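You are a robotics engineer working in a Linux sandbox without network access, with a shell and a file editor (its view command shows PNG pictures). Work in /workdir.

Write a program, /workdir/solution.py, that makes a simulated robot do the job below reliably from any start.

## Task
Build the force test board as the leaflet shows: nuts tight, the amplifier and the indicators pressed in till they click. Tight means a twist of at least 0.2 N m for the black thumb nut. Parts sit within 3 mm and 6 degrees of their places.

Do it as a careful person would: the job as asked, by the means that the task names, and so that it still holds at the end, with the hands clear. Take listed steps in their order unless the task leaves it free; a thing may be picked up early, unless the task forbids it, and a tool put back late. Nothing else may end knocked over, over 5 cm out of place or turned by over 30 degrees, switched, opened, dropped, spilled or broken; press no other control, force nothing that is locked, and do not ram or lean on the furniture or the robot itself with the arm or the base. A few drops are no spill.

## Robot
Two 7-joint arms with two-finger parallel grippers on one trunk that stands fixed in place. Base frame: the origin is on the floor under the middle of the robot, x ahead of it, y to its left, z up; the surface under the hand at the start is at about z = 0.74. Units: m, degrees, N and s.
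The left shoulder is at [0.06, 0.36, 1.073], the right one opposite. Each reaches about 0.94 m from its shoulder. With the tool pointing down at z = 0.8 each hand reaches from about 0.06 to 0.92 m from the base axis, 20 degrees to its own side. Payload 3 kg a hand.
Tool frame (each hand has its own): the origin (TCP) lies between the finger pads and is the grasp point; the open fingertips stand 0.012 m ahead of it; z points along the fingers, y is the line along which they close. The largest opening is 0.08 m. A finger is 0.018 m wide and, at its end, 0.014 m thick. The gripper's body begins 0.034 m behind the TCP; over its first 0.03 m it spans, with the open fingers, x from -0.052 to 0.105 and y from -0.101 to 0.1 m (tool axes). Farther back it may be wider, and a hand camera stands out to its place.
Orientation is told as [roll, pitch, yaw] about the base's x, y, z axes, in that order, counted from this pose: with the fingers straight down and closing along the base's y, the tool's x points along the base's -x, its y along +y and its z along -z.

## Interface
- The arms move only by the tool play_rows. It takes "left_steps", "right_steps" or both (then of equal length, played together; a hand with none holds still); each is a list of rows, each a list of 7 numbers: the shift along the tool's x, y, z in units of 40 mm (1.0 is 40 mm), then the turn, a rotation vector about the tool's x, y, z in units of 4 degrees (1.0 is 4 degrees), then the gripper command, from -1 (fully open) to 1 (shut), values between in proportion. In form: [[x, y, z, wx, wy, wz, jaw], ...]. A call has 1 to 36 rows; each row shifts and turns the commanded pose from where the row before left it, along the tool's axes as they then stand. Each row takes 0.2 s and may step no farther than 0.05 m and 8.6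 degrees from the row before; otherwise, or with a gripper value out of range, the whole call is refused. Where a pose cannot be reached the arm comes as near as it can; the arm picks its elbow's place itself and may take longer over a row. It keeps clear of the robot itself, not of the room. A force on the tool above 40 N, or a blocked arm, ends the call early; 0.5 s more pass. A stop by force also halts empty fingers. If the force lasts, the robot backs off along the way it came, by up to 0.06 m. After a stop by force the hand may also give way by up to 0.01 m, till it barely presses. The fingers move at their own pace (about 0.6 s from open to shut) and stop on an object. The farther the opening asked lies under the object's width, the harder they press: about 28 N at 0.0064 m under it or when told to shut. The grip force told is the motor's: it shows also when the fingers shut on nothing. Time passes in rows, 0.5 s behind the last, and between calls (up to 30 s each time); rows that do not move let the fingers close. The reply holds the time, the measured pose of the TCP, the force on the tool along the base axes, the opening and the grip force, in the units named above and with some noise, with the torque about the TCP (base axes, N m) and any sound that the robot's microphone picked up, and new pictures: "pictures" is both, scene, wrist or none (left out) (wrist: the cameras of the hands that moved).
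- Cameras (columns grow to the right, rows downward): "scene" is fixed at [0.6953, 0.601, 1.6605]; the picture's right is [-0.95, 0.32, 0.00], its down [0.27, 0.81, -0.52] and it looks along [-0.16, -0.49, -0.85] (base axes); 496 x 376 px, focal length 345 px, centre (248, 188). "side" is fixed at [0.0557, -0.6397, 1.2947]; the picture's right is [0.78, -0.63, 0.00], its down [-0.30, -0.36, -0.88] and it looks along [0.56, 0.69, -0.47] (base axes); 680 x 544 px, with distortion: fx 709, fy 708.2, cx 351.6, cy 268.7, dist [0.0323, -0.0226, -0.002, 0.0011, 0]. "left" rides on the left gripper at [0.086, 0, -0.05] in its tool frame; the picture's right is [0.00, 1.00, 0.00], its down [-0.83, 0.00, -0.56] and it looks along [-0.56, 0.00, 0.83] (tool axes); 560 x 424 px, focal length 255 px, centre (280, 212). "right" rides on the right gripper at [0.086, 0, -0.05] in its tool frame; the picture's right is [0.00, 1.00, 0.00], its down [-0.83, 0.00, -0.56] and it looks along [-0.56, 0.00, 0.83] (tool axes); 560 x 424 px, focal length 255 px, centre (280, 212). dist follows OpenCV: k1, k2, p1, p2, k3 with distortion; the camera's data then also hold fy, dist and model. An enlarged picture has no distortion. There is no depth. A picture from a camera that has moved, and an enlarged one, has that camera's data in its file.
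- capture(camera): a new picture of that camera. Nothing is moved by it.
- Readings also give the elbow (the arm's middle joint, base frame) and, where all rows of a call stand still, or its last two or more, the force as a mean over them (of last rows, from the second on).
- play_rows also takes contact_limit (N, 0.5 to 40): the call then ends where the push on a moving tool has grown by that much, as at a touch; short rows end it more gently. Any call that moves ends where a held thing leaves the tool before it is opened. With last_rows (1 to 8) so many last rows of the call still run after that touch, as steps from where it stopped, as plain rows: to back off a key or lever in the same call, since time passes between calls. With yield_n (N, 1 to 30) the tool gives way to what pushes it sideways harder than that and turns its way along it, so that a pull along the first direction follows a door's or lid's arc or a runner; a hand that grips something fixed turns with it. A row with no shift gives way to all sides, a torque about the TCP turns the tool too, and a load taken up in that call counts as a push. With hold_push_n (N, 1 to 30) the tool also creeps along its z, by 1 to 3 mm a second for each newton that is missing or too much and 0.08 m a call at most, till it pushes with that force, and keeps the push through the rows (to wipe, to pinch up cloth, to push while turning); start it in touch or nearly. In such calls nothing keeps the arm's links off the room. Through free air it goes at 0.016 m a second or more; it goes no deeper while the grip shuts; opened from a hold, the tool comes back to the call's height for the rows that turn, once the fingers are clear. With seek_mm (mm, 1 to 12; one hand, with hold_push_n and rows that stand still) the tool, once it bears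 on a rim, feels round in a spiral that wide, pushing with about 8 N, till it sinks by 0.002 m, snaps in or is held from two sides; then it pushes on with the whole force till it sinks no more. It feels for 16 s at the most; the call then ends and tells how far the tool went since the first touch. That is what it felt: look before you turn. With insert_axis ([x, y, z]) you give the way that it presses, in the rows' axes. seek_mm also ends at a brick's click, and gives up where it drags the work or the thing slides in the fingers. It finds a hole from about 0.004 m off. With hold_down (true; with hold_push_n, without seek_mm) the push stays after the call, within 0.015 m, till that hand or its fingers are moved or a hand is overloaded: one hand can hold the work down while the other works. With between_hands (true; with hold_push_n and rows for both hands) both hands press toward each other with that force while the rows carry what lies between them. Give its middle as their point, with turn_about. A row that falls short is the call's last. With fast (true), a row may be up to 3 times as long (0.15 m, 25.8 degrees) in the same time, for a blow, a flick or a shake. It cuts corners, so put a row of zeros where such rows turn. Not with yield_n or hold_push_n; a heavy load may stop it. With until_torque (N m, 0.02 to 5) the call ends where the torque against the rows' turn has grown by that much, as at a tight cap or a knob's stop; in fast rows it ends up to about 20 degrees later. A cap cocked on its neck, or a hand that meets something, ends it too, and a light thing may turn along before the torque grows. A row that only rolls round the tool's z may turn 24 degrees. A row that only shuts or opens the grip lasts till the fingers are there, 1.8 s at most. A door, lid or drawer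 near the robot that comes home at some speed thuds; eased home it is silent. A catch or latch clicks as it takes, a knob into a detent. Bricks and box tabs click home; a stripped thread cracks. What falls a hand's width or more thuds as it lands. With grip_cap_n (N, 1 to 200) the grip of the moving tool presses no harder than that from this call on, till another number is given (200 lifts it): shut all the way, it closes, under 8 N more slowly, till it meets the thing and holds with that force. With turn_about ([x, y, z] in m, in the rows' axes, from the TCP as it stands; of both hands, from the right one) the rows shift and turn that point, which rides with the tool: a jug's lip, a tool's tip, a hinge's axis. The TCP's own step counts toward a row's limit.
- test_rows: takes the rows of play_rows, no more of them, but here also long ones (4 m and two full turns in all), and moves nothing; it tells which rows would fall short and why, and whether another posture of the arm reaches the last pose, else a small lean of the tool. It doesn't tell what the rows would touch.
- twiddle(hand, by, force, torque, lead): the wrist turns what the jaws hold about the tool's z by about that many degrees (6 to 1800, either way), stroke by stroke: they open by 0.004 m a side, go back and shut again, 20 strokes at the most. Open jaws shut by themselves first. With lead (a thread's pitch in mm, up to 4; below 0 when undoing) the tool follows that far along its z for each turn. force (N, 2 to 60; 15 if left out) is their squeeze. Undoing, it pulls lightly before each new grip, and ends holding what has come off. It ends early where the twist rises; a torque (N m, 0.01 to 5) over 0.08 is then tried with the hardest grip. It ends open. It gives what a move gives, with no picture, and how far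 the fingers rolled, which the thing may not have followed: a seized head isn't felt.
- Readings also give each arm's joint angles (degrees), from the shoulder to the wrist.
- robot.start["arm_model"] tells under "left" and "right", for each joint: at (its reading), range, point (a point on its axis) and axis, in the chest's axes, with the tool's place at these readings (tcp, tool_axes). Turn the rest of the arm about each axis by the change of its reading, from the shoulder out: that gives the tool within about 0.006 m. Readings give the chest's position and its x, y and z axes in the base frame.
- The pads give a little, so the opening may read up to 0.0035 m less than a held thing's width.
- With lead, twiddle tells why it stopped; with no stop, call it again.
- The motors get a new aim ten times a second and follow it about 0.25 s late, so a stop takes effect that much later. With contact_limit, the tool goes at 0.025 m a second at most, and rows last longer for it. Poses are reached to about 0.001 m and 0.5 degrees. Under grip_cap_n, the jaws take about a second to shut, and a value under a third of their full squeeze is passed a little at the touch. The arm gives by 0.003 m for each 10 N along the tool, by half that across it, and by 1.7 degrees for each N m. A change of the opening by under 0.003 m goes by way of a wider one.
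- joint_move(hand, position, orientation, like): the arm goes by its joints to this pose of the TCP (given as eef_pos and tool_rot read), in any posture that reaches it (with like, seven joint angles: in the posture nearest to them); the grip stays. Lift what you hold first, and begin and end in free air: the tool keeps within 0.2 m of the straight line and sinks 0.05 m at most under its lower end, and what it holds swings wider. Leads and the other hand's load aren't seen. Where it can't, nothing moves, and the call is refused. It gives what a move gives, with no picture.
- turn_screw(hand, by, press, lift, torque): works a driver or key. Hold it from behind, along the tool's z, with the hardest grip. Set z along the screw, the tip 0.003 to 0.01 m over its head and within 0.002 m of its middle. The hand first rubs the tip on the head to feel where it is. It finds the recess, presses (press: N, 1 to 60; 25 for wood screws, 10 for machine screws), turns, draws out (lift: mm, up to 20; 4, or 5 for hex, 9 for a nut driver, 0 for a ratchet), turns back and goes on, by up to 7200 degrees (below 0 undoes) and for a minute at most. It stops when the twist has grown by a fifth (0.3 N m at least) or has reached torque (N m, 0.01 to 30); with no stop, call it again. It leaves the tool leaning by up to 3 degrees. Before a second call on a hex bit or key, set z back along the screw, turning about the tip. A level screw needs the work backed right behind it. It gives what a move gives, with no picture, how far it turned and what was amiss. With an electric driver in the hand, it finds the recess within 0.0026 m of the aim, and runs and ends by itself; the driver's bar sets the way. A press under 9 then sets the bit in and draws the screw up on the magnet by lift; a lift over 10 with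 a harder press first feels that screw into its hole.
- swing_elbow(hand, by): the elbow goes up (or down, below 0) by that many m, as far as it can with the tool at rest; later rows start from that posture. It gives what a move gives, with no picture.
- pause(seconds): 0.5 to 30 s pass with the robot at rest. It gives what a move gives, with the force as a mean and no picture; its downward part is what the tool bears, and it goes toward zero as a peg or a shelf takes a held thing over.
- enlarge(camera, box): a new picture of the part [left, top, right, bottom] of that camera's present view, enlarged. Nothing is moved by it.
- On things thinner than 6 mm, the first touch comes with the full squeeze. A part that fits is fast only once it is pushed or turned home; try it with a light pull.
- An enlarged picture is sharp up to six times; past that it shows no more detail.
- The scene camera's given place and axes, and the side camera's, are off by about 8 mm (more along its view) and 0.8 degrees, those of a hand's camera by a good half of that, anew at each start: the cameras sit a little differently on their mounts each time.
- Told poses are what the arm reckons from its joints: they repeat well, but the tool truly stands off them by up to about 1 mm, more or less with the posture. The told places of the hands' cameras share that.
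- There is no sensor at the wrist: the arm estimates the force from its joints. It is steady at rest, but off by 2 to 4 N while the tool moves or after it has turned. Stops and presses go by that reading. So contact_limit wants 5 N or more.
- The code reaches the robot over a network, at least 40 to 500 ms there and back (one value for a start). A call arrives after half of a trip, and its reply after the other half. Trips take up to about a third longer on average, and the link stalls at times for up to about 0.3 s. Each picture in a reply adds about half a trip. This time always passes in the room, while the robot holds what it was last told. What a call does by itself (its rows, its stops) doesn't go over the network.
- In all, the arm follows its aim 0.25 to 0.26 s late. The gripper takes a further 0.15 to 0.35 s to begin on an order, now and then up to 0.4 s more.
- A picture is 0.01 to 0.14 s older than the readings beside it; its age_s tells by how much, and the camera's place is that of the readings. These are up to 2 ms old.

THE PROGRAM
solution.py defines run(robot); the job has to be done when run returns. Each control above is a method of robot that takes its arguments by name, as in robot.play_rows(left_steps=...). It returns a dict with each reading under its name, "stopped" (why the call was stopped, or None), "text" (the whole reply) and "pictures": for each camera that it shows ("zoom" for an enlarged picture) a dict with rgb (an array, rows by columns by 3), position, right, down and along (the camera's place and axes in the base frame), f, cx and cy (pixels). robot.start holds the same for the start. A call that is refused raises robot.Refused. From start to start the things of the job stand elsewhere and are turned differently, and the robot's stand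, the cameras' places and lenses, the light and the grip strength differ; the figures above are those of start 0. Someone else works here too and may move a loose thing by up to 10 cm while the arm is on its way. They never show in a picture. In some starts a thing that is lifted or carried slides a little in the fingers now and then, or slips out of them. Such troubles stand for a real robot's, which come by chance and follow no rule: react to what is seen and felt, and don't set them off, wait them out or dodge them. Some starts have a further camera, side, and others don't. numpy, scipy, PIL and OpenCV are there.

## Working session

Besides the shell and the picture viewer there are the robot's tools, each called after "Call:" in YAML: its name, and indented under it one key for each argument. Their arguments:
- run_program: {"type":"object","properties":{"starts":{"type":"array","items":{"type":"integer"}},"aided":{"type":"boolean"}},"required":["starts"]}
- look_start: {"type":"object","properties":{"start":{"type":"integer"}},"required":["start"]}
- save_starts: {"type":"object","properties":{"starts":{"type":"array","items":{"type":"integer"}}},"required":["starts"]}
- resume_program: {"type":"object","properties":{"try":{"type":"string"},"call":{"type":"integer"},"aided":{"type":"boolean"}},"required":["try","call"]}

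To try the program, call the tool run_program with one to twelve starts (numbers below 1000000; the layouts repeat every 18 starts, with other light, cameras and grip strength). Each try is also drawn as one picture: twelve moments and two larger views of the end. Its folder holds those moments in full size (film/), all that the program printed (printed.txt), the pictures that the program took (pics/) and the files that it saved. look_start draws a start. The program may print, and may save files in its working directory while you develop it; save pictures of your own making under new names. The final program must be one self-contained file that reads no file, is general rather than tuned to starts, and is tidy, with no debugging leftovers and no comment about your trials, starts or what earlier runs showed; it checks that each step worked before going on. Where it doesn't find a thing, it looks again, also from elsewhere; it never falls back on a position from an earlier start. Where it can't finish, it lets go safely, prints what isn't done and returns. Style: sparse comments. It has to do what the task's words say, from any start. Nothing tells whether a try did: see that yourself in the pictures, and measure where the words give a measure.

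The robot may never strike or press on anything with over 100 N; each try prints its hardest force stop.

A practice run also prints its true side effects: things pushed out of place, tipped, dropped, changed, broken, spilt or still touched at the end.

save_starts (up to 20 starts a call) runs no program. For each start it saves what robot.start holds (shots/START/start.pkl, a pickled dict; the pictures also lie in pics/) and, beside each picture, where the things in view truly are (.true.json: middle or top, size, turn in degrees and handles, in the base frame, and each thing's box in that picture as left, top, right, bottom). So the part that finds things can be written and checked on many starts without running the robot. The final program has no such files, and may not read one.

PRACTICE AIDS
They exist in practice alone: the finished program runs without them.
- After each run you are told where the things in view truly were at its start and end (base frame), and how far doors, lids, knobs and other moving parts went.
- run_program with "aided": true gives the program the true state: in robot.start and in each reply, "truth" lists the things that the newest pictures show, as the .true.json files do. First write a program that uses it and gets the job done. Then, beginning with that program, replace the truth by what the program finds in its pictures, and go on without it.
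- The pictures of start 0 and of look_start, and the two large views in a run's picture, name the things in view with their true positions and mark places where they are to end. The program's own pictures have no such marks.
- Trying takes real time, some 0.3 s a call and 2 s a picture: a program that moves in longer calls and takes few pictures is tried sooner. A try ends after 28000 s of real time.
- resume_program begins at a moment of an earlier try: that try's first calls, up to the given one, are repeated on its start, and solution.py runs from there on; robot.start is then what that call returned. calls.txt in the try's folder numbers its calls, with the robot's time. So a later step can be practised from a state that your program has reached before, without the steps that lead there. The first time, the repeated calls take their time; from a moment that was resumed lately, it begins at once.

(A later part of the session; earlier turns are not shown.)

```bash
cd /workdir; cut -c1-420 runs/016_start67/log.txt | head -40
```

```text
  21.0 cal left [-1.8 -1.0 14.0] [0.2, 0.19, -0.58] ([715.1 205.2 765.1] t0 h0 y0) None
  57.6 cal right [-1.2 2.5 -4.3] [0.22, 0.17, -0.26] ([715.6 204.6 766.2] t0 h0 y-0) None
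  72.5 stock [7, 8, 9, 10, 11, 12, 19, 20, 21, 22, 23, 24] panp 125,0 t0 1.00; indg -52,-366 t0 0.84; spab 68,109 t0 0.83; indr 63,-266 t0 0.83; indr 0,-437 t0 0.82; spab 111,359 t0 0.81; indr -68,-418 t0 0.77; damr -78,149 t0 0.75; indr -83,-204 t12 0.69; damr -71,217 t0 0.69; cell 39,417 t0 0.64; nutt 72,-427 t0 0.64; cell 169,329 t0 0.61; damr 3,0 t76 0.60; ampa -112,53 t33 0.60; nutt 192,-256 t0 0.52; cell 139,-1
  72.5 tray ([590.2 205.0 760.7] t0 h-163 y0) leaflet ([206.3 37.2 -21.3] t0 h-7 y-1) cpu 64.41
 111.0 INSPECT amplifier ([-112.8 53.9 -8.5] t33 h112 y111) s0.60 -> amplifier ([-113.5 54.0 -8.6] t31 h114 y112) s0.72 green indicator ([-122.7 44.1 -10.5] t24 h-92 y88) s0.25 [25, 26] 
 115.2 INSPECT rubber damper ([3.4 -0.1 25.6] t76 h0 y-180) s0.60 -> rubber damper ([8.9 1.2 21.7] t61 h0 y-180) s0.34 thumb nut ([-4.3 -6.1 22.5] t61 h0 y-180) s0.36 [27, 28] the rubber damper isn't where it was seen
 115.2 PRINT trying again: the rubber damper isn't where it was seen
 121.7 stock [29, 30, 31] panp 125,0 t0 1.00; spab 68,109 t0 0.89; indg -52,-366 t0 0.84; indr 62,-264 t0 0.84; spab 112,361 t0 0.83; indr 0,-437 t0 0.82; indr -83,-205 t0 0.82; indr -68,-418 t0 0.77; damr -80,149 t0 0.77; ampa -113,54 t31 0.72; damr -71,217 t0 0.69; cell 39,417 t0 0.64; nutt 72,-427 t0 0.64; cell 169,329 t0 0.63; nutt 192,-256 t0 0.52; cell 139,-128 t55 0.50; damr -23,-4 t71 0.49; cell 153,-144 t55 
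 151.2 INSPECT amplifier ([-113.5 54.0 -8.6] t31 h114 y112) s0.72 -> amplifier ([-113.2 54.0 -8.9] t30 h113 y113) s0.69 green indicator ([-123.3 42.4 -9.0] t90 h-157 y56) s0.29 [32, 33] 
 151.2  plan left w52 pitch37 at [-2.4 -0.0 15.2] tilt7 yaw-67  to None strain 0.7 crowd 1.2
 163.9  pick pic[34] s0.88 d[0.1 1.2 0.1] 0.0deg w51.3 g33 
 167.8  hand pic35 s0.84 moved [-0.2 0.0 0.5] 0.5deg
 167.8  board pic[35] s0.74 d[-0.2 0.3 0.2] 0.1deg [-0.2 0.3 0.2] 0.22
 167.8  lined [597.5 205.5 790.4] tilt37 yaw0 lift 0.5 i 0
 173.4    > l [596.8 205.2 789.3] F [-1.8, 1.6, -0.9] w51.3 heard: snap | stopped in row 8 (left hand): TOUCH
 173.4  let go [596.8 205.2 789.3] w51.3 click True
 178.4  board pic[36] s0.83 d[1.0 -1.7 -0.4] 0.0deg [0.7 -1.4 -0.3] 0.26
 178.4  gauge amplifier 0 pic[36] s0.78 d[-0.1 0.7 -2.2] 0.2deg h -2.2
 178.4 DONE amplifier 0 
 184.5 INSPECT rubber damper ([-23.5 -4.9 18.9] t71 h-0 y180) s0.49 -> rubber damper ([-29.5 0.2 19.0] t67 h-172 y8) s0.00 thumb nut ([-24.1 -13.5 15.3] t90 h-0 y180) s0.00 [37, 38, 39] the rubber damper isn't where it was seen
 184.5 PRINT trying again: the rubber damper isn't where it was seen
 189.6 INSPECT rubber damper ([-80.3 149.7 -5.7] t0 h-149 y39) s0.77 -> rubber damper ([-79.7 150.1 -5.7] t0 h-89 y78) s0.00 thumb nut ([-79.8 150.0 -8.8] t0 h-73 y123) s0.00 [40, 41] the rubber damper isn't where it was seen
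 189.6 PRINT trying again: the rubber damper isn't where it was seen
 199.0 stock [42, 43, 44] panp 125,0 t0 1.00; spab 68,109 t0 0.91; spab 112,360 t0 0.89; indg -52,-366 t0 0.84; indr 62,-264 t0 0.84; indr 0,-437 t0 0.82; indr -83,-205 t0 0.82; damr -71,217 t0 0.78; indr -68,-418 t0 0.77; cell 39,418 t0 0.69; nutt 72,-427 t0 0.64; ampa -10,0 t38 0.63; cell 169,329 t0 0.63; nutt 192,-256 t0 0.52; cell 170,-245 t38 0.51; cell 139,-128 t55 0.50; cell 153,-144 t55 0.49; cell 158,56 t58 
 222.6 INSPECT rubber damper ([-71.8 217.9 -5.7] t0 h-129 y58) s0.78 -> rubber damper ([-71.4 217.9 -5.7] t0 h-113 y70) s0.00 thumb nut ([-73.3 208.8 1.3] t60 h-86 y94) s0.00 [45, 46] the rubber damper isn't where it was seen
 222.6 PRINT trying again: the rubber damper isn't where it was seen
 230.2 stock [47, 48, 49] panp 125,0 t0 1.00; spab 68,109 t0 0.91; spab 112,360 t0 0.89; indg -52,-366 t0 0.84; indr 62,-264 t0 0.84; indr 0,-437 t0 0.82; indr -83,-205 t0 0.82; indr -68,-418 t0 0.77; cell 39,418 t0 0.69; indg -51,-380 t49 0.66; nutt 72,-427 t0 0.64; ampa -10,0 t38 0.63; cell 169,329 t0 0.63; nutt 192,-256 t0 0.52; cell 170,-245 t38 0.51; cell 139,-128 t55 0.50; cell 153,-144 t55 0.49; cell 158,56 t5
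 256.6 INSPECT thumb nut ([-27.4 9.5 13.2] t59 h2 y-178) s0.43 -> rubber damper ([-27.1 7.2 15.2] t58 h-180 y0) s0.00 thumb nut ([-29.3 9.4 11.2] t80 h-180 y0) s0.00 [50, 51, 52] the thumb nut isn't where it was seen
 256.6 PRINT trying again: the thumb nut isn't where it was seen
 267.8 INSPECT thumb nut ([72.7 -427.5 -13.4] t0 h-62 y123) s0.64 -> rubber damper ([72.0 -429.3 -10.3] t32 h80 y-100) s0.24 thumb nut ([72.5 -427.9 -13.4] t0 h-117 y-31) s0.72 [53, 54] 
 280.0 INSPECT thumb nut ([3.0 33.3 15.3] t90 h93 y-88) s0.25 -> rubber damper ([-4.0 23.9 19.4] t61 h90 y-90) s0.00 thumb nut ([2.4 23.2 12.1] t90 h-90 y91) s0.00 [55, 56, 57] the thumb nut isn't where it was seen
 280.0 PRINT trying again: the thumb nut isn't where it was seen
 290.9 INSPECT thumb nut ([192.4 -256.5 -16.0] t0 h11 y-152) s0.52 -> rubber damper ([195.9 -257.0 -21.3] t18 h75 y-105) s0.13 thumb nut ([191.0 -255.8 -13.4] t0 h-36 y-139) s0.83 [58, 59] 
 298.0 INSPECT thumb nut ([26.6 -490.2 -9.8] t60 h-94 y86) s0.30 -> rubber damper ([27.2 -503.5 -11.4] t63 h-97 y83) s0.12 thumb nut ([22.4 -488.1 -9.4] t58 h-96 y84) s0.17 [60, 61, 62] the thumb nut isn't where it was seen
 298.0 PRINT trying again: the thumb nut isn't where it was seen
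 331.8 stock [63, 64, 65, 66, 67, 68, 69, 70, 71, 72, 73, 74] panp 125,0 t0 1.00; spab 68,109 t0 0.91; spab 112,360 t0 0.89; indr 0,-437 t0 0.85; indr 63,-266 t0 0.85; indg -52,-366 t0 0.84; nutt 191,-255 t0 0.83; indr -83,-205 t0 0.82; indr -68,-418 t0 0.82; damr -78,149 t0 0.75; nutt 72,-427 t0 0.72; cell 39,417 t0 0.71; damr -71,217 t0 0.70; indg -51,-380 t49 0.66; cell 169,328 t0 0.63; ampa -10,0 t38 0.63; damr -
 368.2 stock [75, 76, 77] panp 125,0 t0 1.00; spab 68,109 t0 0.91; spab 112,360 t0 0.89; indr 0,-437 t0 0.85; indr 63,-266 t0 0.85; indg -52,-366 t0 0.84; nutt 191,-255 t0 0.83; indr -83,-205 t0 0.82; indr -68,-418 t0 0.82; damr -78,149 t0 0.75; nutt 72,-427 t0 0.72; cell 39,417 t0 0.71; damr -71,217 t0 0.70; indg -51,-380 t49 0.66; cell 169,328 t0 0.63; ampa -10,0 t38 0.63; damr -28,-25 t73 0.59; cell -38,15 t73 0.5
 389.1 INSPECT rubber damper ([-28.0 -25.3 21.5] t73 h-1 y179) s0.59 -> rubber damper ([-34.9 -28.2 20.5] t90 h-177 y4) s0.00 thumb nut ([-31.8 -26.4 15.3] t90 h-180 y-180) s0.00 [78, 79] the rubber damper isn't where it was seen
 389.1 PRINT trying again: the rubber damper isn't where it was seen
 395.8 stock [80, 81, 82] panp 125,0 t0 1.00; spab 68,109 t0 0.91; indr 63,-266 t0 0.90; indr -79,-208 t77 0.89; spab 112,360 t0 0.89; indr 0,-437 t0 0.85; indg -52,-366 t0 0.84; nutt 191,-255 t0 0.83; indr -68,-418 t0 0.82; damr -78,149 t0 0.75; nutt 72,-427 t0 0.72; cell 39,417 t0 0.71; damr -71,217 t0 0.70; indg -51,-380 t49 0.66; cell 169,328 t0 0.63; ampa -10,0 t38 0.63; cell -38,15 t73 0.51; cell 170,-245 t38 0
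```

```bash
cd /workdir && ls && wc -l src/*.py && ls runs 2>/dev/null | tail -15
```

```text
__pycache__
dev
mk.sh
pics
runs
shots
solution.py
src
src_013
src_016
start0
tmp
  345 src/a_core.py
  103 src/b_shapes.py
  168 src/c_fit.py
  165 src/d_world.py
  185 src/e_see.py
  194 src/f_plan.py
  512 src/g_job.py
 1672 total
013_start60
013_start61
013_start62
014_start57
015_start57
016_start63
016_start64
016_start65
016_start66
016_start67
016_start68
016_start69
016_start70
016_start71
016_start72
```

```bash
cd /workdir && cat src/g_job.py
```

```text
# ---------------------------------------------------------------- the job

STEPS = (AMPLIFIER,), (DAMPER,), (CELL,), (SPACER,), (PANEL,), (NUT,), (GREEN_LAMP, RED_LAMP)
SNAPPING = AMPLIFIER, GREEN_LAMP, RED_LAMP
PANEL_TOP = 0.77
NUT_OPENING = NUT.widths[0] * MM + FINGER_GAP
SINK_PER_STROKE = 1.25 * MM * STROKE / 360
PANEL_CORNERS = slab(0, 0, 28, 120, 4)


class Job:
    def __init__(self, robot):
        self.robot = robot
        self.faults = Trouble, robot.Refused
        self.arms = [Arm(robot, "left"), Arm(robot, "right")]
        self.loose, self.fitted, self.misses, self.visits, self.rounds = [], [], [], [], 0
        self.tray = self.board = self.bare = self.room = self.leaflet = self.focus = None

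    # -- what is known

    def free_seats(self, kind):
        return [k for k in range(len(kind.seats)) if (kind, k) not in self.fitted]

    def built(self):
        return ([self.board.map(solid) for solid in BASE_SOLIDS]
                + [(self.board @ kind.seats[k]).map(kind.shape.points) for kind, k in self.fitted])

    def ground(self):
        return self.bare.plus(self.built())

    def likely(self):
        """Of each tint as many loose parts as are still to be fitted, and any others that showed clearly."""
        groups = {kind.tint: tinted_like(kind) for kind in (*SMALL_KINDS, PANEL)}.values()
        return [part for kinds in groups for rank, part in enumerate(self.candidates(kinds))
                if part.score > 0.7 or rank < sum(len(self.free_seats(kind)) for kind in kinds)]

    def terrain(self, without=None):
        return self.room.plus(self.built() + [part.points for part in self.likely() if part is not without])

    @property
    def clicked(self):
        return any(arm.clicked for arm in self.arms)

    def trust(self, part):
        return part.score - 0.2 * sum(kind is part.kind and norm(place - part.pose.p) < 15 * MM for kind, place in self.misses)

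    def candidates(self, kinds):
        return sorted((part for part in self.loose if part.kind in kinds and self.trust(part) > 0.25), key=self.trust, reverse=True)

    def forget(self, part):
        self.loose = [other for other in self.loose if other is not part]

    def is_built_in(self, part):
        reach = 0.6 * min(part.kind.radius, 0.02)
        return any(norm(part.pose.p - self.board.map(kind.seats[k].p)) < reach for kind, k in self.fitted)

    def lies_on_board(self, part):
        return bool(np.all(np.abs(self.board.inverse().map(part.pose.p)[:2]) < vec(42, 127) * MM))

    def seat_under(self, part):
        """The free seat that the part already stands on, if any."""
        for k in self.free_seats(part.kind):
            off = (self.board @ part.kind.seats[k]).inverse() @ part.pose
            if norm(off.p[:2]) < 3 * MM and off.p[2] < part.kind.touch and angle_apart(off.R, part.kind.likenesses.R).min() < 20:
                return k
        return None

    # -- getting about

    def go(self, arm, goal, terrain, load=np.zeros((0, 3))):
        """Takes the tool to the goal through free air; load holds the points of what it carries."""
        points = np.vstack([finger_points(*sorted((arm.width, arm.width if arm.holding else 0.04 * (1 - arm.jaw)))), load])
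        way = plan_way(arm, terrain, goal, points, self.tray.p - 0.05 * EX)
        arm.parked = False
        if not arm.move(*way):
            raise Trouble("the hand was stopped on its way")
        if norm(arm.pose.p - goal.p) > 4 * MM or angle_apart(arm.pose.R, goal.R) > 3:
            arm.balks.append(goal)
            arm.unwind()
            raise Trouble("the hand didn't get there")

    def park(self, arm, terrain):
        if not arm.parked:
            arm.set_opening(0.08 if arm.pose.p[2] > 0.95 else arm.width)
            self.go(arm, arm.rest, terrain)
            arm.parked = True

    def travel(self, arm, goal, terrain, **options):
        self.park(self.arms[arm is self.arms[0]], terrain)
        self.go(arm, goal, terrain, **options)

    def arm_for(self, place):
        return max(self.arms, key=lambda arm: arm.sign * place[1] - 0.1 * arm.parked)

    def views_of(self, arm, points, distance, count, margin=None, turned=False):
        """Pictures of the points from several sides; enlarged ones if a margin is given."""
        terrain, views = self.terrain(), []
        poses = viewpoints(arm, terrain, points, distance, count, turned)
        while poses:
            pose = poses.pop(int(np.argmin(arm.travel_time(Pose.stack(poses)))))
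            if margin is None:
                self.open_wide(arm, terrain)
            try:
                self.travel(arm, pose, terrain)
            except Trouble:
                continue
            views.append(arm.look() if margin is None else arm.zoom(points, margin))
        if not views:
            raise Trouble("no place to look from")
        return views

    def open_wide(self, arm, terrain):
        if arm.jaw > -1:
            lift = max(0.0, 20 * MM - terrain.above(arm.aim.map(OPEN_FINGERS), 7).min())
            arm.move(arm.aim.shifted(min(lift, 0.08) * UP))
            arm.grip(0.08)

    # -- looking round

    def locate_panel(self):
        start = self.robot.start
        for arm in self.arms:
            panel = find_panel(View(start["pictures"][arm.side], arm.pose.p, arm.mount), PANEL_TOP)
            if panel:
                return panel
        for x, y, arm in itertools.product((0.55, 0.45, 0.65), (0.25, 0.05), self.arms):
            other = self.arms[arm is self.arms[0]]
            other.move(other.rest)
            arm.move(Pose(vec(x, arm.sign * y, 1.05), TOOL_DOWN))
            panel = find_panel(arm.look(), PANEL_TOP)
            if panel:
                return panel
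        raise Trouble("the panel isn't in sight")

    def lay_out(self, tray, *solids):
        self.tray = self.board = tray
        self.bare = Terrain.table(tray).plus(tray.map(solid) for solid in TRAY_SOLIDS)
        self.room = self.bare.plus([tray.map(solid) for solid in FENCE_SOLIDS] + list(solids))

    def true_camera(self, arm, panel):
        for distance in (0.27, 0.3, 0.25):
            views = self.views_of(arm, panel.map(PANEL_CORNERS), distance, 5, 12 * MM, turned=True)
            try:
                arm.mount, panel = calibrate(views, panel, arm.look())
                return panel
            except Trouble:
                panel = find_panel(arm.look(), panel.p[2] + 4 * MM) or panel
        raise Trouble(f"the {arm.side} camera can't be trued")

    def sweep(self, arm, forward=0.0):
        """Wide pictures of this arm's half of the table."""
        terrain, views = self.terrain(), []
        self.open_wide(arm, terrain)
        for x, y in ((0.02, 0.09), (0.02, 0.28), (0.02, 0.47), (-0.13, 0.47), (-0.13, 0.28), (-0.13, 0.09)):
            pose = Pose(self.tray.p + vec(x + forward, arm.sign * y, 0.29), TOOL_DOWN)
            line = [pose.shifted(t * (arm.shoulder + 0.45 * EX - pose.p) * vec(1, 1, 0)) for t in np.linspace(0, 1, 30)]
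            try:
                self.travel(arm, next((pose for pose in line if arm.strain(pose) < 0.7), pose), terrain)
            except Trouble:
                continue
            views.append(arm.look())
        return views

    def survey(self):
        panel = self.locate_panel()
        tray = Pose(panel.p - PANEL_REST.p, np.eye(3))
        self.lay_out(tray, *(tray.map(slab(0, y, 450, 100, 230)) for y in (-520, 520)),
                     *(solid for y in (-100, 100) for solid in leaflet_solids(tray @ at(195, y, TABLE_LEVEL))))
        views = []
        for arm in self.arms:
            panel = self.true_camera(arm, panel)
            views += self.sweep(arm)
        near = [view for view in views if abs(view.tool.p[1] - tray.p[1]) < 0.35]
        base = fit(BASE_SHAPE, near, [tray.at_height(panel.p[2] - PANEL_REST.p[2]).shifted(way * r * MM) for way in spokes(8) for r in (1, 6)],
                   stiffness((20, 20, 0.3), (0.02, 0.02, 3)), fine=0.8)[0]
        if base.score < 0.4:
            raise Trouble("the board's base isn't beside the panel")
        self.leaflet = find_leaflet(near, base.pose)
        self.lay_out(base.pose, *leaflet_solids(self.leaflet), *tall_things(views, base.pose))
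        self.loose = [Part(PANEL, panel, 1.0)]
        self.take_stock(views)

    def take_stock(self, views):
        panels = [part.points for part in self.loose if part.kind is PANEL]
        found = find_parts(views, self.ground().plus(panels), self.leaflet)
        self.loose = distinct(self.loose + [part for part in found if not self.is_built_in(part)])
        if self.free_seats(PANEL) and not panels:
            poses = (find_panel(view, self.tray.p[2] + top * MM) for view in views for top in (10, 40, -10))
            self.loose += [Part(PANEL, pose, 1.0) for pose in itertools.islice(filter(None, poses), 1)]

    def look_round(self, place):
        ring = vec(*place[:2], self.tray.p[2]) + 0.09 * spokes(8)
        self.take_stock(self.views_of(self.arm_for(place), ring, 0.28, 3))

    def look_everywhere(self):
        self.rounds += 1
        forward = (0.0, -0.07, 0.05)[self.rounds % 3]
        self.misses = self.misses[len(self.misses) // 2:]
        self.take_stock([view for arm in sorted(self.arms, key=lambda arm: arm.parked) for view in self.sweep(arm, forward)])
        self.look_round(self.board.p + 0.07 * spokes(4)[self.rounds % 4])

    def inspect(self, part):
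        """What lies there and how, from close by."""
        if part.kind is PANEL:
            sight = part.pose.map(PANEL_CORNERS), 0.26, 2, 10 * MM
        else:
            sight = part.pose.p[None], 0.19, 2 + (self.trust(part) < 0.5), part.kind.radius + 12 * MM
        self.focus = part.pose.p
        self.misses.append((part.kind, part.pose.p))
        views, ground = self.views_of(self.arm_for(part.pose.p), *sight), self.ground()
        found = max((recognise(kind, views, part.pose, ground) for kind in tinted_like(part.kind)), key=lambda part: part.score)
        self.forget(part)
        if found.score < 0.5 or self.is_built_in(found):
            if part.score < 0.5:
                self.focus = None
            raise Trouble(f"the {part.kind.name} isn't where it was seen")
        self.misses = [(kind, place) for kind, place in self.misses if norm(place - found.pose.p) > 15 * MM]
        self.loose = [other for other in self.loose if len(distinct([other, found])) > 1] + [found]
        return found

    def sight_board(self, arm, views, *in_the_way):
        shape, seat = (BASE_SHAPE, at(0, 0, 0)) if self.free_seats(PANEL) else (PANEL_SHAPE, PANEL.seats[0])
        tries = [(self.board @ seat).shifted(2 * MM * way) for way in (0 * UP, *spokes(6))]
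        covers = (AMPLIFIER,) if self.free_seats(PANEL) else (NUT, GREEN_LAMP, RED_LAMP)
        covers = [(self.board @ kind.seats[k]).map(kind.shape.points) for kind, k in self.fitted if kind in covers]
        for view in views:
            fingers = np.split(view.tool.map(finger_points(arm.width, arm.width)), 2)
            view.hidden = outline(view, *covers, *fingers, *in_the_way, grow=3)
        best = fit(shape, views, tries, stiffness((2, 2, 0.5), (0.05, 0.05, 0.3)), reach=2.5)[0]
        for view in views:
            view.hidden[:] = False
        if best.score > 0.45:
            self.board = best.pose @ seat.inverse()

    # -- picking and placing

    def pick(self, move, kind, terrain):
        arm, source = move.arm, move.source
        way = square_to(UP, (source @ move.hold).R[:, 1])
        arm.set_opening(move.width + FINGER_GAP)
        self.travel(arm, (source @ move.hold).shifted(0.04 * way), terrain)
        view = arm.zoom(source.p, min(kind.radius, 0.06) + 8 * MM)
        seen = fit(kind.shape, [view], [source.shifted(3 * MM * v) for v in (0 * UP, *spokes(6))],
                   stiffness((5, 5, 0.2), (0.3, 0.3, 0.01 if kind.round and abs(source.R[2, 2]) > 0.9 else 2)), reach=3)[0]
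        if seen.score < 0.4 * terrain.in_sight(view.eye.p, source.map(kind.shape.points[::5])) ** 2:
            raise Trouble(f"the {kind.name} has moved")
        grasp = (seen.pose if seen.score > 0.4 else source) @ move.hold
        arm.move(grasp.shifted(0.04 * way))
        free = arm.move(grasp, contact_limit=8)
        if free or (arm.pose.p - grasp.p) @ way < 2.5 * MM:
            if not free:
                arm.move(arm.aim.shifted(1.5 * MM * way))
            arm.grip(0)
            if arm.holding and (move.rough or abs(arm.width + MM - move.width) < 3 * MM):
                arm.move(grasp.shifted(0.04 * way), step=0.012)
                return
            arm.grip(max(move.width, arm.width) + FINGER_GAP)
        arm.move(grasp.shifted(0.04 * way))
        arm.balks.append(grasp)
        raise Trouble(f"the fingers didn't get the {kind.name}")

    def carry(self, move, kind, terrain, pose):
        self.travel(move.arm, pose @ move.hold, terrain, load=move.hold.inverse().map(kind.shape.points[::3]))
        if not move.arm.holding:
            raise Trouble(f"the {kind.name} has slipped out")

    def let_go(self, arm):
        arm.grip(arm.width + FINGER_GAP)
        arm.move(arm.aim.shifted(0.035 * UP), step=0.015)

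    def lay_down(self, move, kind, terrain, targets):
        target, lift, index = plan_release(move, terrain, kind, targets, 6 * MM)
        self.carry(move, kind, terrain, target.shifted(0.035 * UP))
        move.arm.move((target @ move.hold).shifted((lift - MM) * UP), contact_limit=6)
        self.let_go(move.arm)
        self.loose.append(Part(kind, squared(kind, targets[index]), 0.9))

    def line_up(self, move, kind, terrain, over):
        """Holds the part at that height over a free seat, by what the camera shows of both."""
        def plan():
            return plan_release(move, terrain, kind, [self.board @ kind.seats[k] for k in seats], kind.entry + 2 * MM)

        arm, seats = move.arm, self.free_seats(kind)
        target, lift, index = plan()
        for _ in range(4):
            self.carry(move, kind, terrain, target.shifted(over * UP))
            view = arm.zoom([target.p + over * UP, target.p + 0.3 * kind.touch * UP], min(kind.radius, 0.05) + 22 * MM)
            held = held_pose(kind, view, view.tool @ move.hold.inverse())
            if held is None:
                raise Trouble(f"the {kind.name} doesn't show in the hand")
            move = move._replace(hold=held.inverse() @ view.tool)
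            if kind is not PANEL:
                self.sight_board(arm, [view], held.map(kind.shape.points))
            target, lift, index = plan()
            tool = target @ move.hold
            if norm(tool.p + over * UP - arm.pose.p) < 6 * MM and angle_apart(tool.R, arm.pose.R) < 6:
                return move, tool, min(lift, kind.entry + 2 * MM), seats[index]
        raise Trouble(f"the {kind.name} won't line up")

    def insert(self, move, kind, terrain):
        """Puts the held part on a free seat, and gives that seat."""
        arm, over, snaps = move.arm, kind.touch + 0.02, kind in SNAPPING
        for _ in range(2):
            move, tool, lift, seat = self.line_up(move, kind, terrain, over)
            arm.move(tool.shifted(over * UP))
            if arm.move(tool.shifted((kind.touch + 4 * MM) * UP), contact_limit=8):
                arm.move(tool.shifted((lift - 3 * MM * snaps) * UP), step=2 * MM, contact_limit=6)
            caught = min(lift, kind.entry) if snaps else max(lift, kind.thread) + 2 * MM
            if arm.holding and not arm.clicked and arm.pose.p[2] - tool.p[2] > caught:
                arm.push(12 if snaps else 8, seek_mm=4)
            if arm.clicked or not arm.holding or arm.pose.p[2] - tool.p[2] < (kind.entry + kind.touch) / 2:
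                self.let_go(arm)
                return seat
            arm.move(arm.aim.at_height(tool.p[2] + over), step=0.01)
        raise Trouble(f"the {kind.name} won't go on")

    # -- making a part fast

    def stand_over(self, kind, seat, opening, tried):
        """Brings a hand upright over the seat, turned so that it can work there with that opening; gives its arm."""
        terrain = self.terrain()
        tools = Pose.stack([Pose(seat.p + (kind.top + FINGERTIP + 2 * MM) * UP, tool_axes(yaw)) for yaw in range(0, 360, 15)])
        costs = np.minimum(terrain.crowding(tools.shifted(kind.entry * UP), finger_points(opening, opening)), 20)
        costs += sum(5 * (angle_apart(tools.R, R) < 50) for R in tried)
        costs = np.array([costs + 0.3 * arm.travel_time(tools) + 2 * arm.parked
                          + 3 * np.max([arm.strain(tools @ roll) for roll in ROLLS[:None if kind is NUT else 1]], 0)
                          for arm in self.arms])
        a, k = np.unravel_index(costs.argmin(), costs.shape)
        self.travel(self.arms[a], tools.take(k).at_height(seat.p[2] + kind.touch + 0.035), terrain)
        return self.arms[a]

    def gauge(self, arm, kind, k):
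        """How high over its seat the part sits; None if it doesn't show there."""
        seat = self.board @ kind.seats[k]
        view = arm.zoom([seat.p, seat.p + kind.touch * UP], min(kind.radius, 0.05) + 20 * MM)
        if kind is not PANEL:
            self.sight_board(arm, [view], seat.map(kind.shape.points))
            seat = self.board @ kind.seats[k]
        tries = [seat.shifted(height * UP) for height in np.arange(0, kind.touch + 2 * MM, 1.5 * MM)]
        best = fit(kind.shape, [view], tries, stiffness((0.7, 0.7, 2), (1, 1, 0.3)), reach=2)[0]
        return best.pose.p[2] - seat.p[2] if best.score > 0.4 and has_tint(kind, [view], best.pose) else None

    def press(self, arm, kind, place, opening):
        """Pushes the part home with the fingertips, or rubs it off a ledge of the stud."""
        start = arm.aim
        arm.grip(opening)
        arm.move(Pose(place + (kind.top + FINGERTIP - 2 * MM) * UP, start.R), step=3 * MM, contact_limit=7)
        if kind in SNAPPING:
            for force in (12, 20, 28):
                if not self.clicked:
                    arm.push(force)
        else:
            arm.rub(8, 2.5 * MM)
        arm.move(start, step=0.015)

    def screw(self, arm, seat, height):
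        """Turns the nut down from that height, and on till the hardest grip slips on it."""
        start, lowest = arm.aim, Pose(seat.p + 6.5 * MM * UP, arm.aim.R)
        arm.grip(NUT_OPENING)
        arm.move(lowest.at_height(start.p[2]))
        arm.move(lowest.shifted(max(height, 0) * UP), contact_limit=8)
        arm.grip(0)
        held = abs(arm.width + MM - NUT.widths[0] * MM) < 3 * MM
        arm.set_opening(NUT_OPENING)
        strokes = range(max(4, round(height / SINK_PER_STROKE) + 1))
        turned = held and all(arm.stroke(np.clip(arm.aim.p[2] - lowest.p[2], 0, SINK_PER_STROKE)) for _ in strokes)
        arm.hold()
        arm.move(arm.aim.at_height(start.p[2]), step=0.015)
        return turned

    def make_fast(self, kind, k):
        """Sees that the part is on its seat and pressed or screwed home."""
        opening = NUT_OPENING if kind is NUT else 12 * MM * kind.flips
        blind, efforts = [], 0
        for _ in range(7):
            arm = self.stand_over(kind, self.board @ kind.seats[k], opening, blind)
            height = self.gauge(arm, kind, k)
            seat = self.board @ kind.seats[k]
            if height is None:
                blind.append(arm.aim.R)
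                if len(blind) > 2:
                    break
            elif kind is NUT and height < NUT.entry:
                if efforts and height < 1.2 * MM:
                    return
                efforts = self.screw(arm, seat, height) and height < 1.2 * MM
            elif height < 2 * MM and (kind not in SNAPPING or self.clicked or efforts > 1):
                return
            else:
                self.press(arm, kind, seat.p + min(height, kind.touch) * UP, 12 * MM if kind is NUT else opening)
                efforts += kind in SNAPPING
        raise Trouble(f"the {kind.name} isn't home")

    # -- the steps

    def next_part(self, kinds):
        def promise(part):
            lying = part.kind.shape is LAMP_SHAPE and part.pose.axis[2] < 0.7
            visits = sum(norm(place - part.pose.p) < 15 * MM for place in self.visits)
            return min(self.trust(part), 0.55) + 0.01 * part.score + 0.3 * self.lies_on_board(part) + 0.05 * lying - 0.04 * visits

        wanted = [kind for kind in kinds if self.free_seats(kind)]
        for _ in range(2):
            spare = [kind for kind in tinted_like(wanted[0]) if len(self.candidates([kind])) > len(self.free_seats(kind))]
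            parts = self.candidates(wanted) or [part for part in self.candidates(spare) if part.score < 0.7]
            if parts:
                return max(parts, key=promise)
            self.look_everywhere()
        raise Trouble(f"no {wanted[0].name} is in sight")

    def plan(self, part):
        """What to move next for this part's sake: itself, or else a thing in its way. Gives that part and the move."""
        kind, terrain = part.kind, self.terrain(without=part)
        goals = [(self.board @ kind.seats[k]).shifted(kind.entry * UP) for k in self.free_seats(kind)]
        others = [other for other in self.likely() if other is not part and other.kind is not PANEL]
        in_the_way = [other for other in others if self.free_seats(PANEL) and self.lies_on_board(other)]
        if not in_the_way:
            move, tight = plan_move(self.arms, terrain, self.tray, part, goals), goals[0].p
            if move is None and has_room(self.arms, terrain, kind, goals):
                move, tight = None if kind is PANEL else plan_shift(self.arms, terrain, self.tray, part), part.pose.p
            if move:
                return part, move._replace(targets=None) if move.targets is goals else move
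            others.sort(key=lambda other: norm(other.pose.p - tight))
            in_the_way = [other for other in others if norm(other.pose.p - tight) < 0.13]
        for other in in_the_way[:3]:
            other = self.inspect(other)
            move = plan_shift(self.arms, self.terrain(without=other), self.tray, other)
            if move:
                return other, move
        raise Trouble(f"no room for the fingers round the {kind.name}")

    def bring(self, part):
        """Carries a part a stage on; gives the seat if that was the last stage."""
        part, move = self.plan(part)
        kind, terrain = part.kind, self.terrain(without=part)
        if kind is PANEL:
            self.sight_board(move.arm, self.views_of(move.arm, self.board.map(slab(0, 0, 40, 125, 30)), 0.26, 2, 10 * MM))
        self.forget(part)
        self.pick(move, kind, terrain)
        try:
            return self.lay_down(move, kind, terrain, move.targets) if move.targets else self.insert(move, kind, terrain)
        except self.faults:
            self.focus = move.arm.pose.p
            if move.arm.holding:
                move.arm.balks.append(move.arm.pose)
                self.lay_down(move, kind, terrain, [move.source])
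                self.focus = None
            raise

    def advance(self, kinds):
        """Fits one part, or brings it a stage nearer to that."""
        self.focus = None
        part = self.inspect(self.next_part(kinds))
        kind, seat = part.kind, self.seat_under(part)
        self.visits.append(part.pose.p)
        if kind not in kinds or not self.free_seats(kind):
            return
        for arm in self.arms:
            arm.clicked = False
        if seat is None:
            seat = self.bring(part)
        if seat is not None:
            self.forget(part)
            self.focus = self.board.map(kind.seats[seat].p)
            self.make_fast(kind, seat)
            self.fitted.append((kind, seat))
            self.visits = []
            self.loose = [other for other in self.loose if not self.is_built_in(other)]

    def set_down(self, arm):
        """Lowers what the hand still holds till it bears on something, and lets go."""
        hand = arm.aim.map(np.vstack([finger_points(arm.width, arm.width), BODY_POINTS]))
        arm.move(arm.aim.shifted((3 * MM - self.terrain().above(hand, 2).min()) * UP), contact_limit=6)
        self.focus = arm.pose.p
        self.let_go(arm)

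    def complete(self, kinds):
        for _ in range(10 + 6 * sum(len(kind.seats) for kind in kinds)):
            try:
                self.advance(kinds)
            except self.faults as trouble:
                print("trying again:", trouble)
                with suppress(*self.faults):
                    for arm in filter(lambda arm: arm.holding, self.arms):
                        self.set_down(arm)
                    if self.focus is not None:
                        self.look_round(self.focus)
            if not any(self.free_seats(kind) for kind in kinds):
                return
        raise Trouble(f"gave up on the {kinds[-1].name}")

    def withdraw(self):
        for arm in self.arms if self.room else ():
            with suppress(*self.faults):
                if arm.holding:
                    self.set_down(arm)
                self.park(arm, self.terrain())


def run(robot):
    job = Job(robot)
    try:
        job.survey()
        for kinds in STEPS:
            job.complete(kinds)
        print("The board is built.")
    except job.faults as trouble:
        missing = [kind.name for kinds in STEPS for kind in kinds for _ in job.free_seats(kind)]
        print(f"Stopped: {trouble}. Not done: {', '.join(missing)}.")
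    job.withdraw()
```

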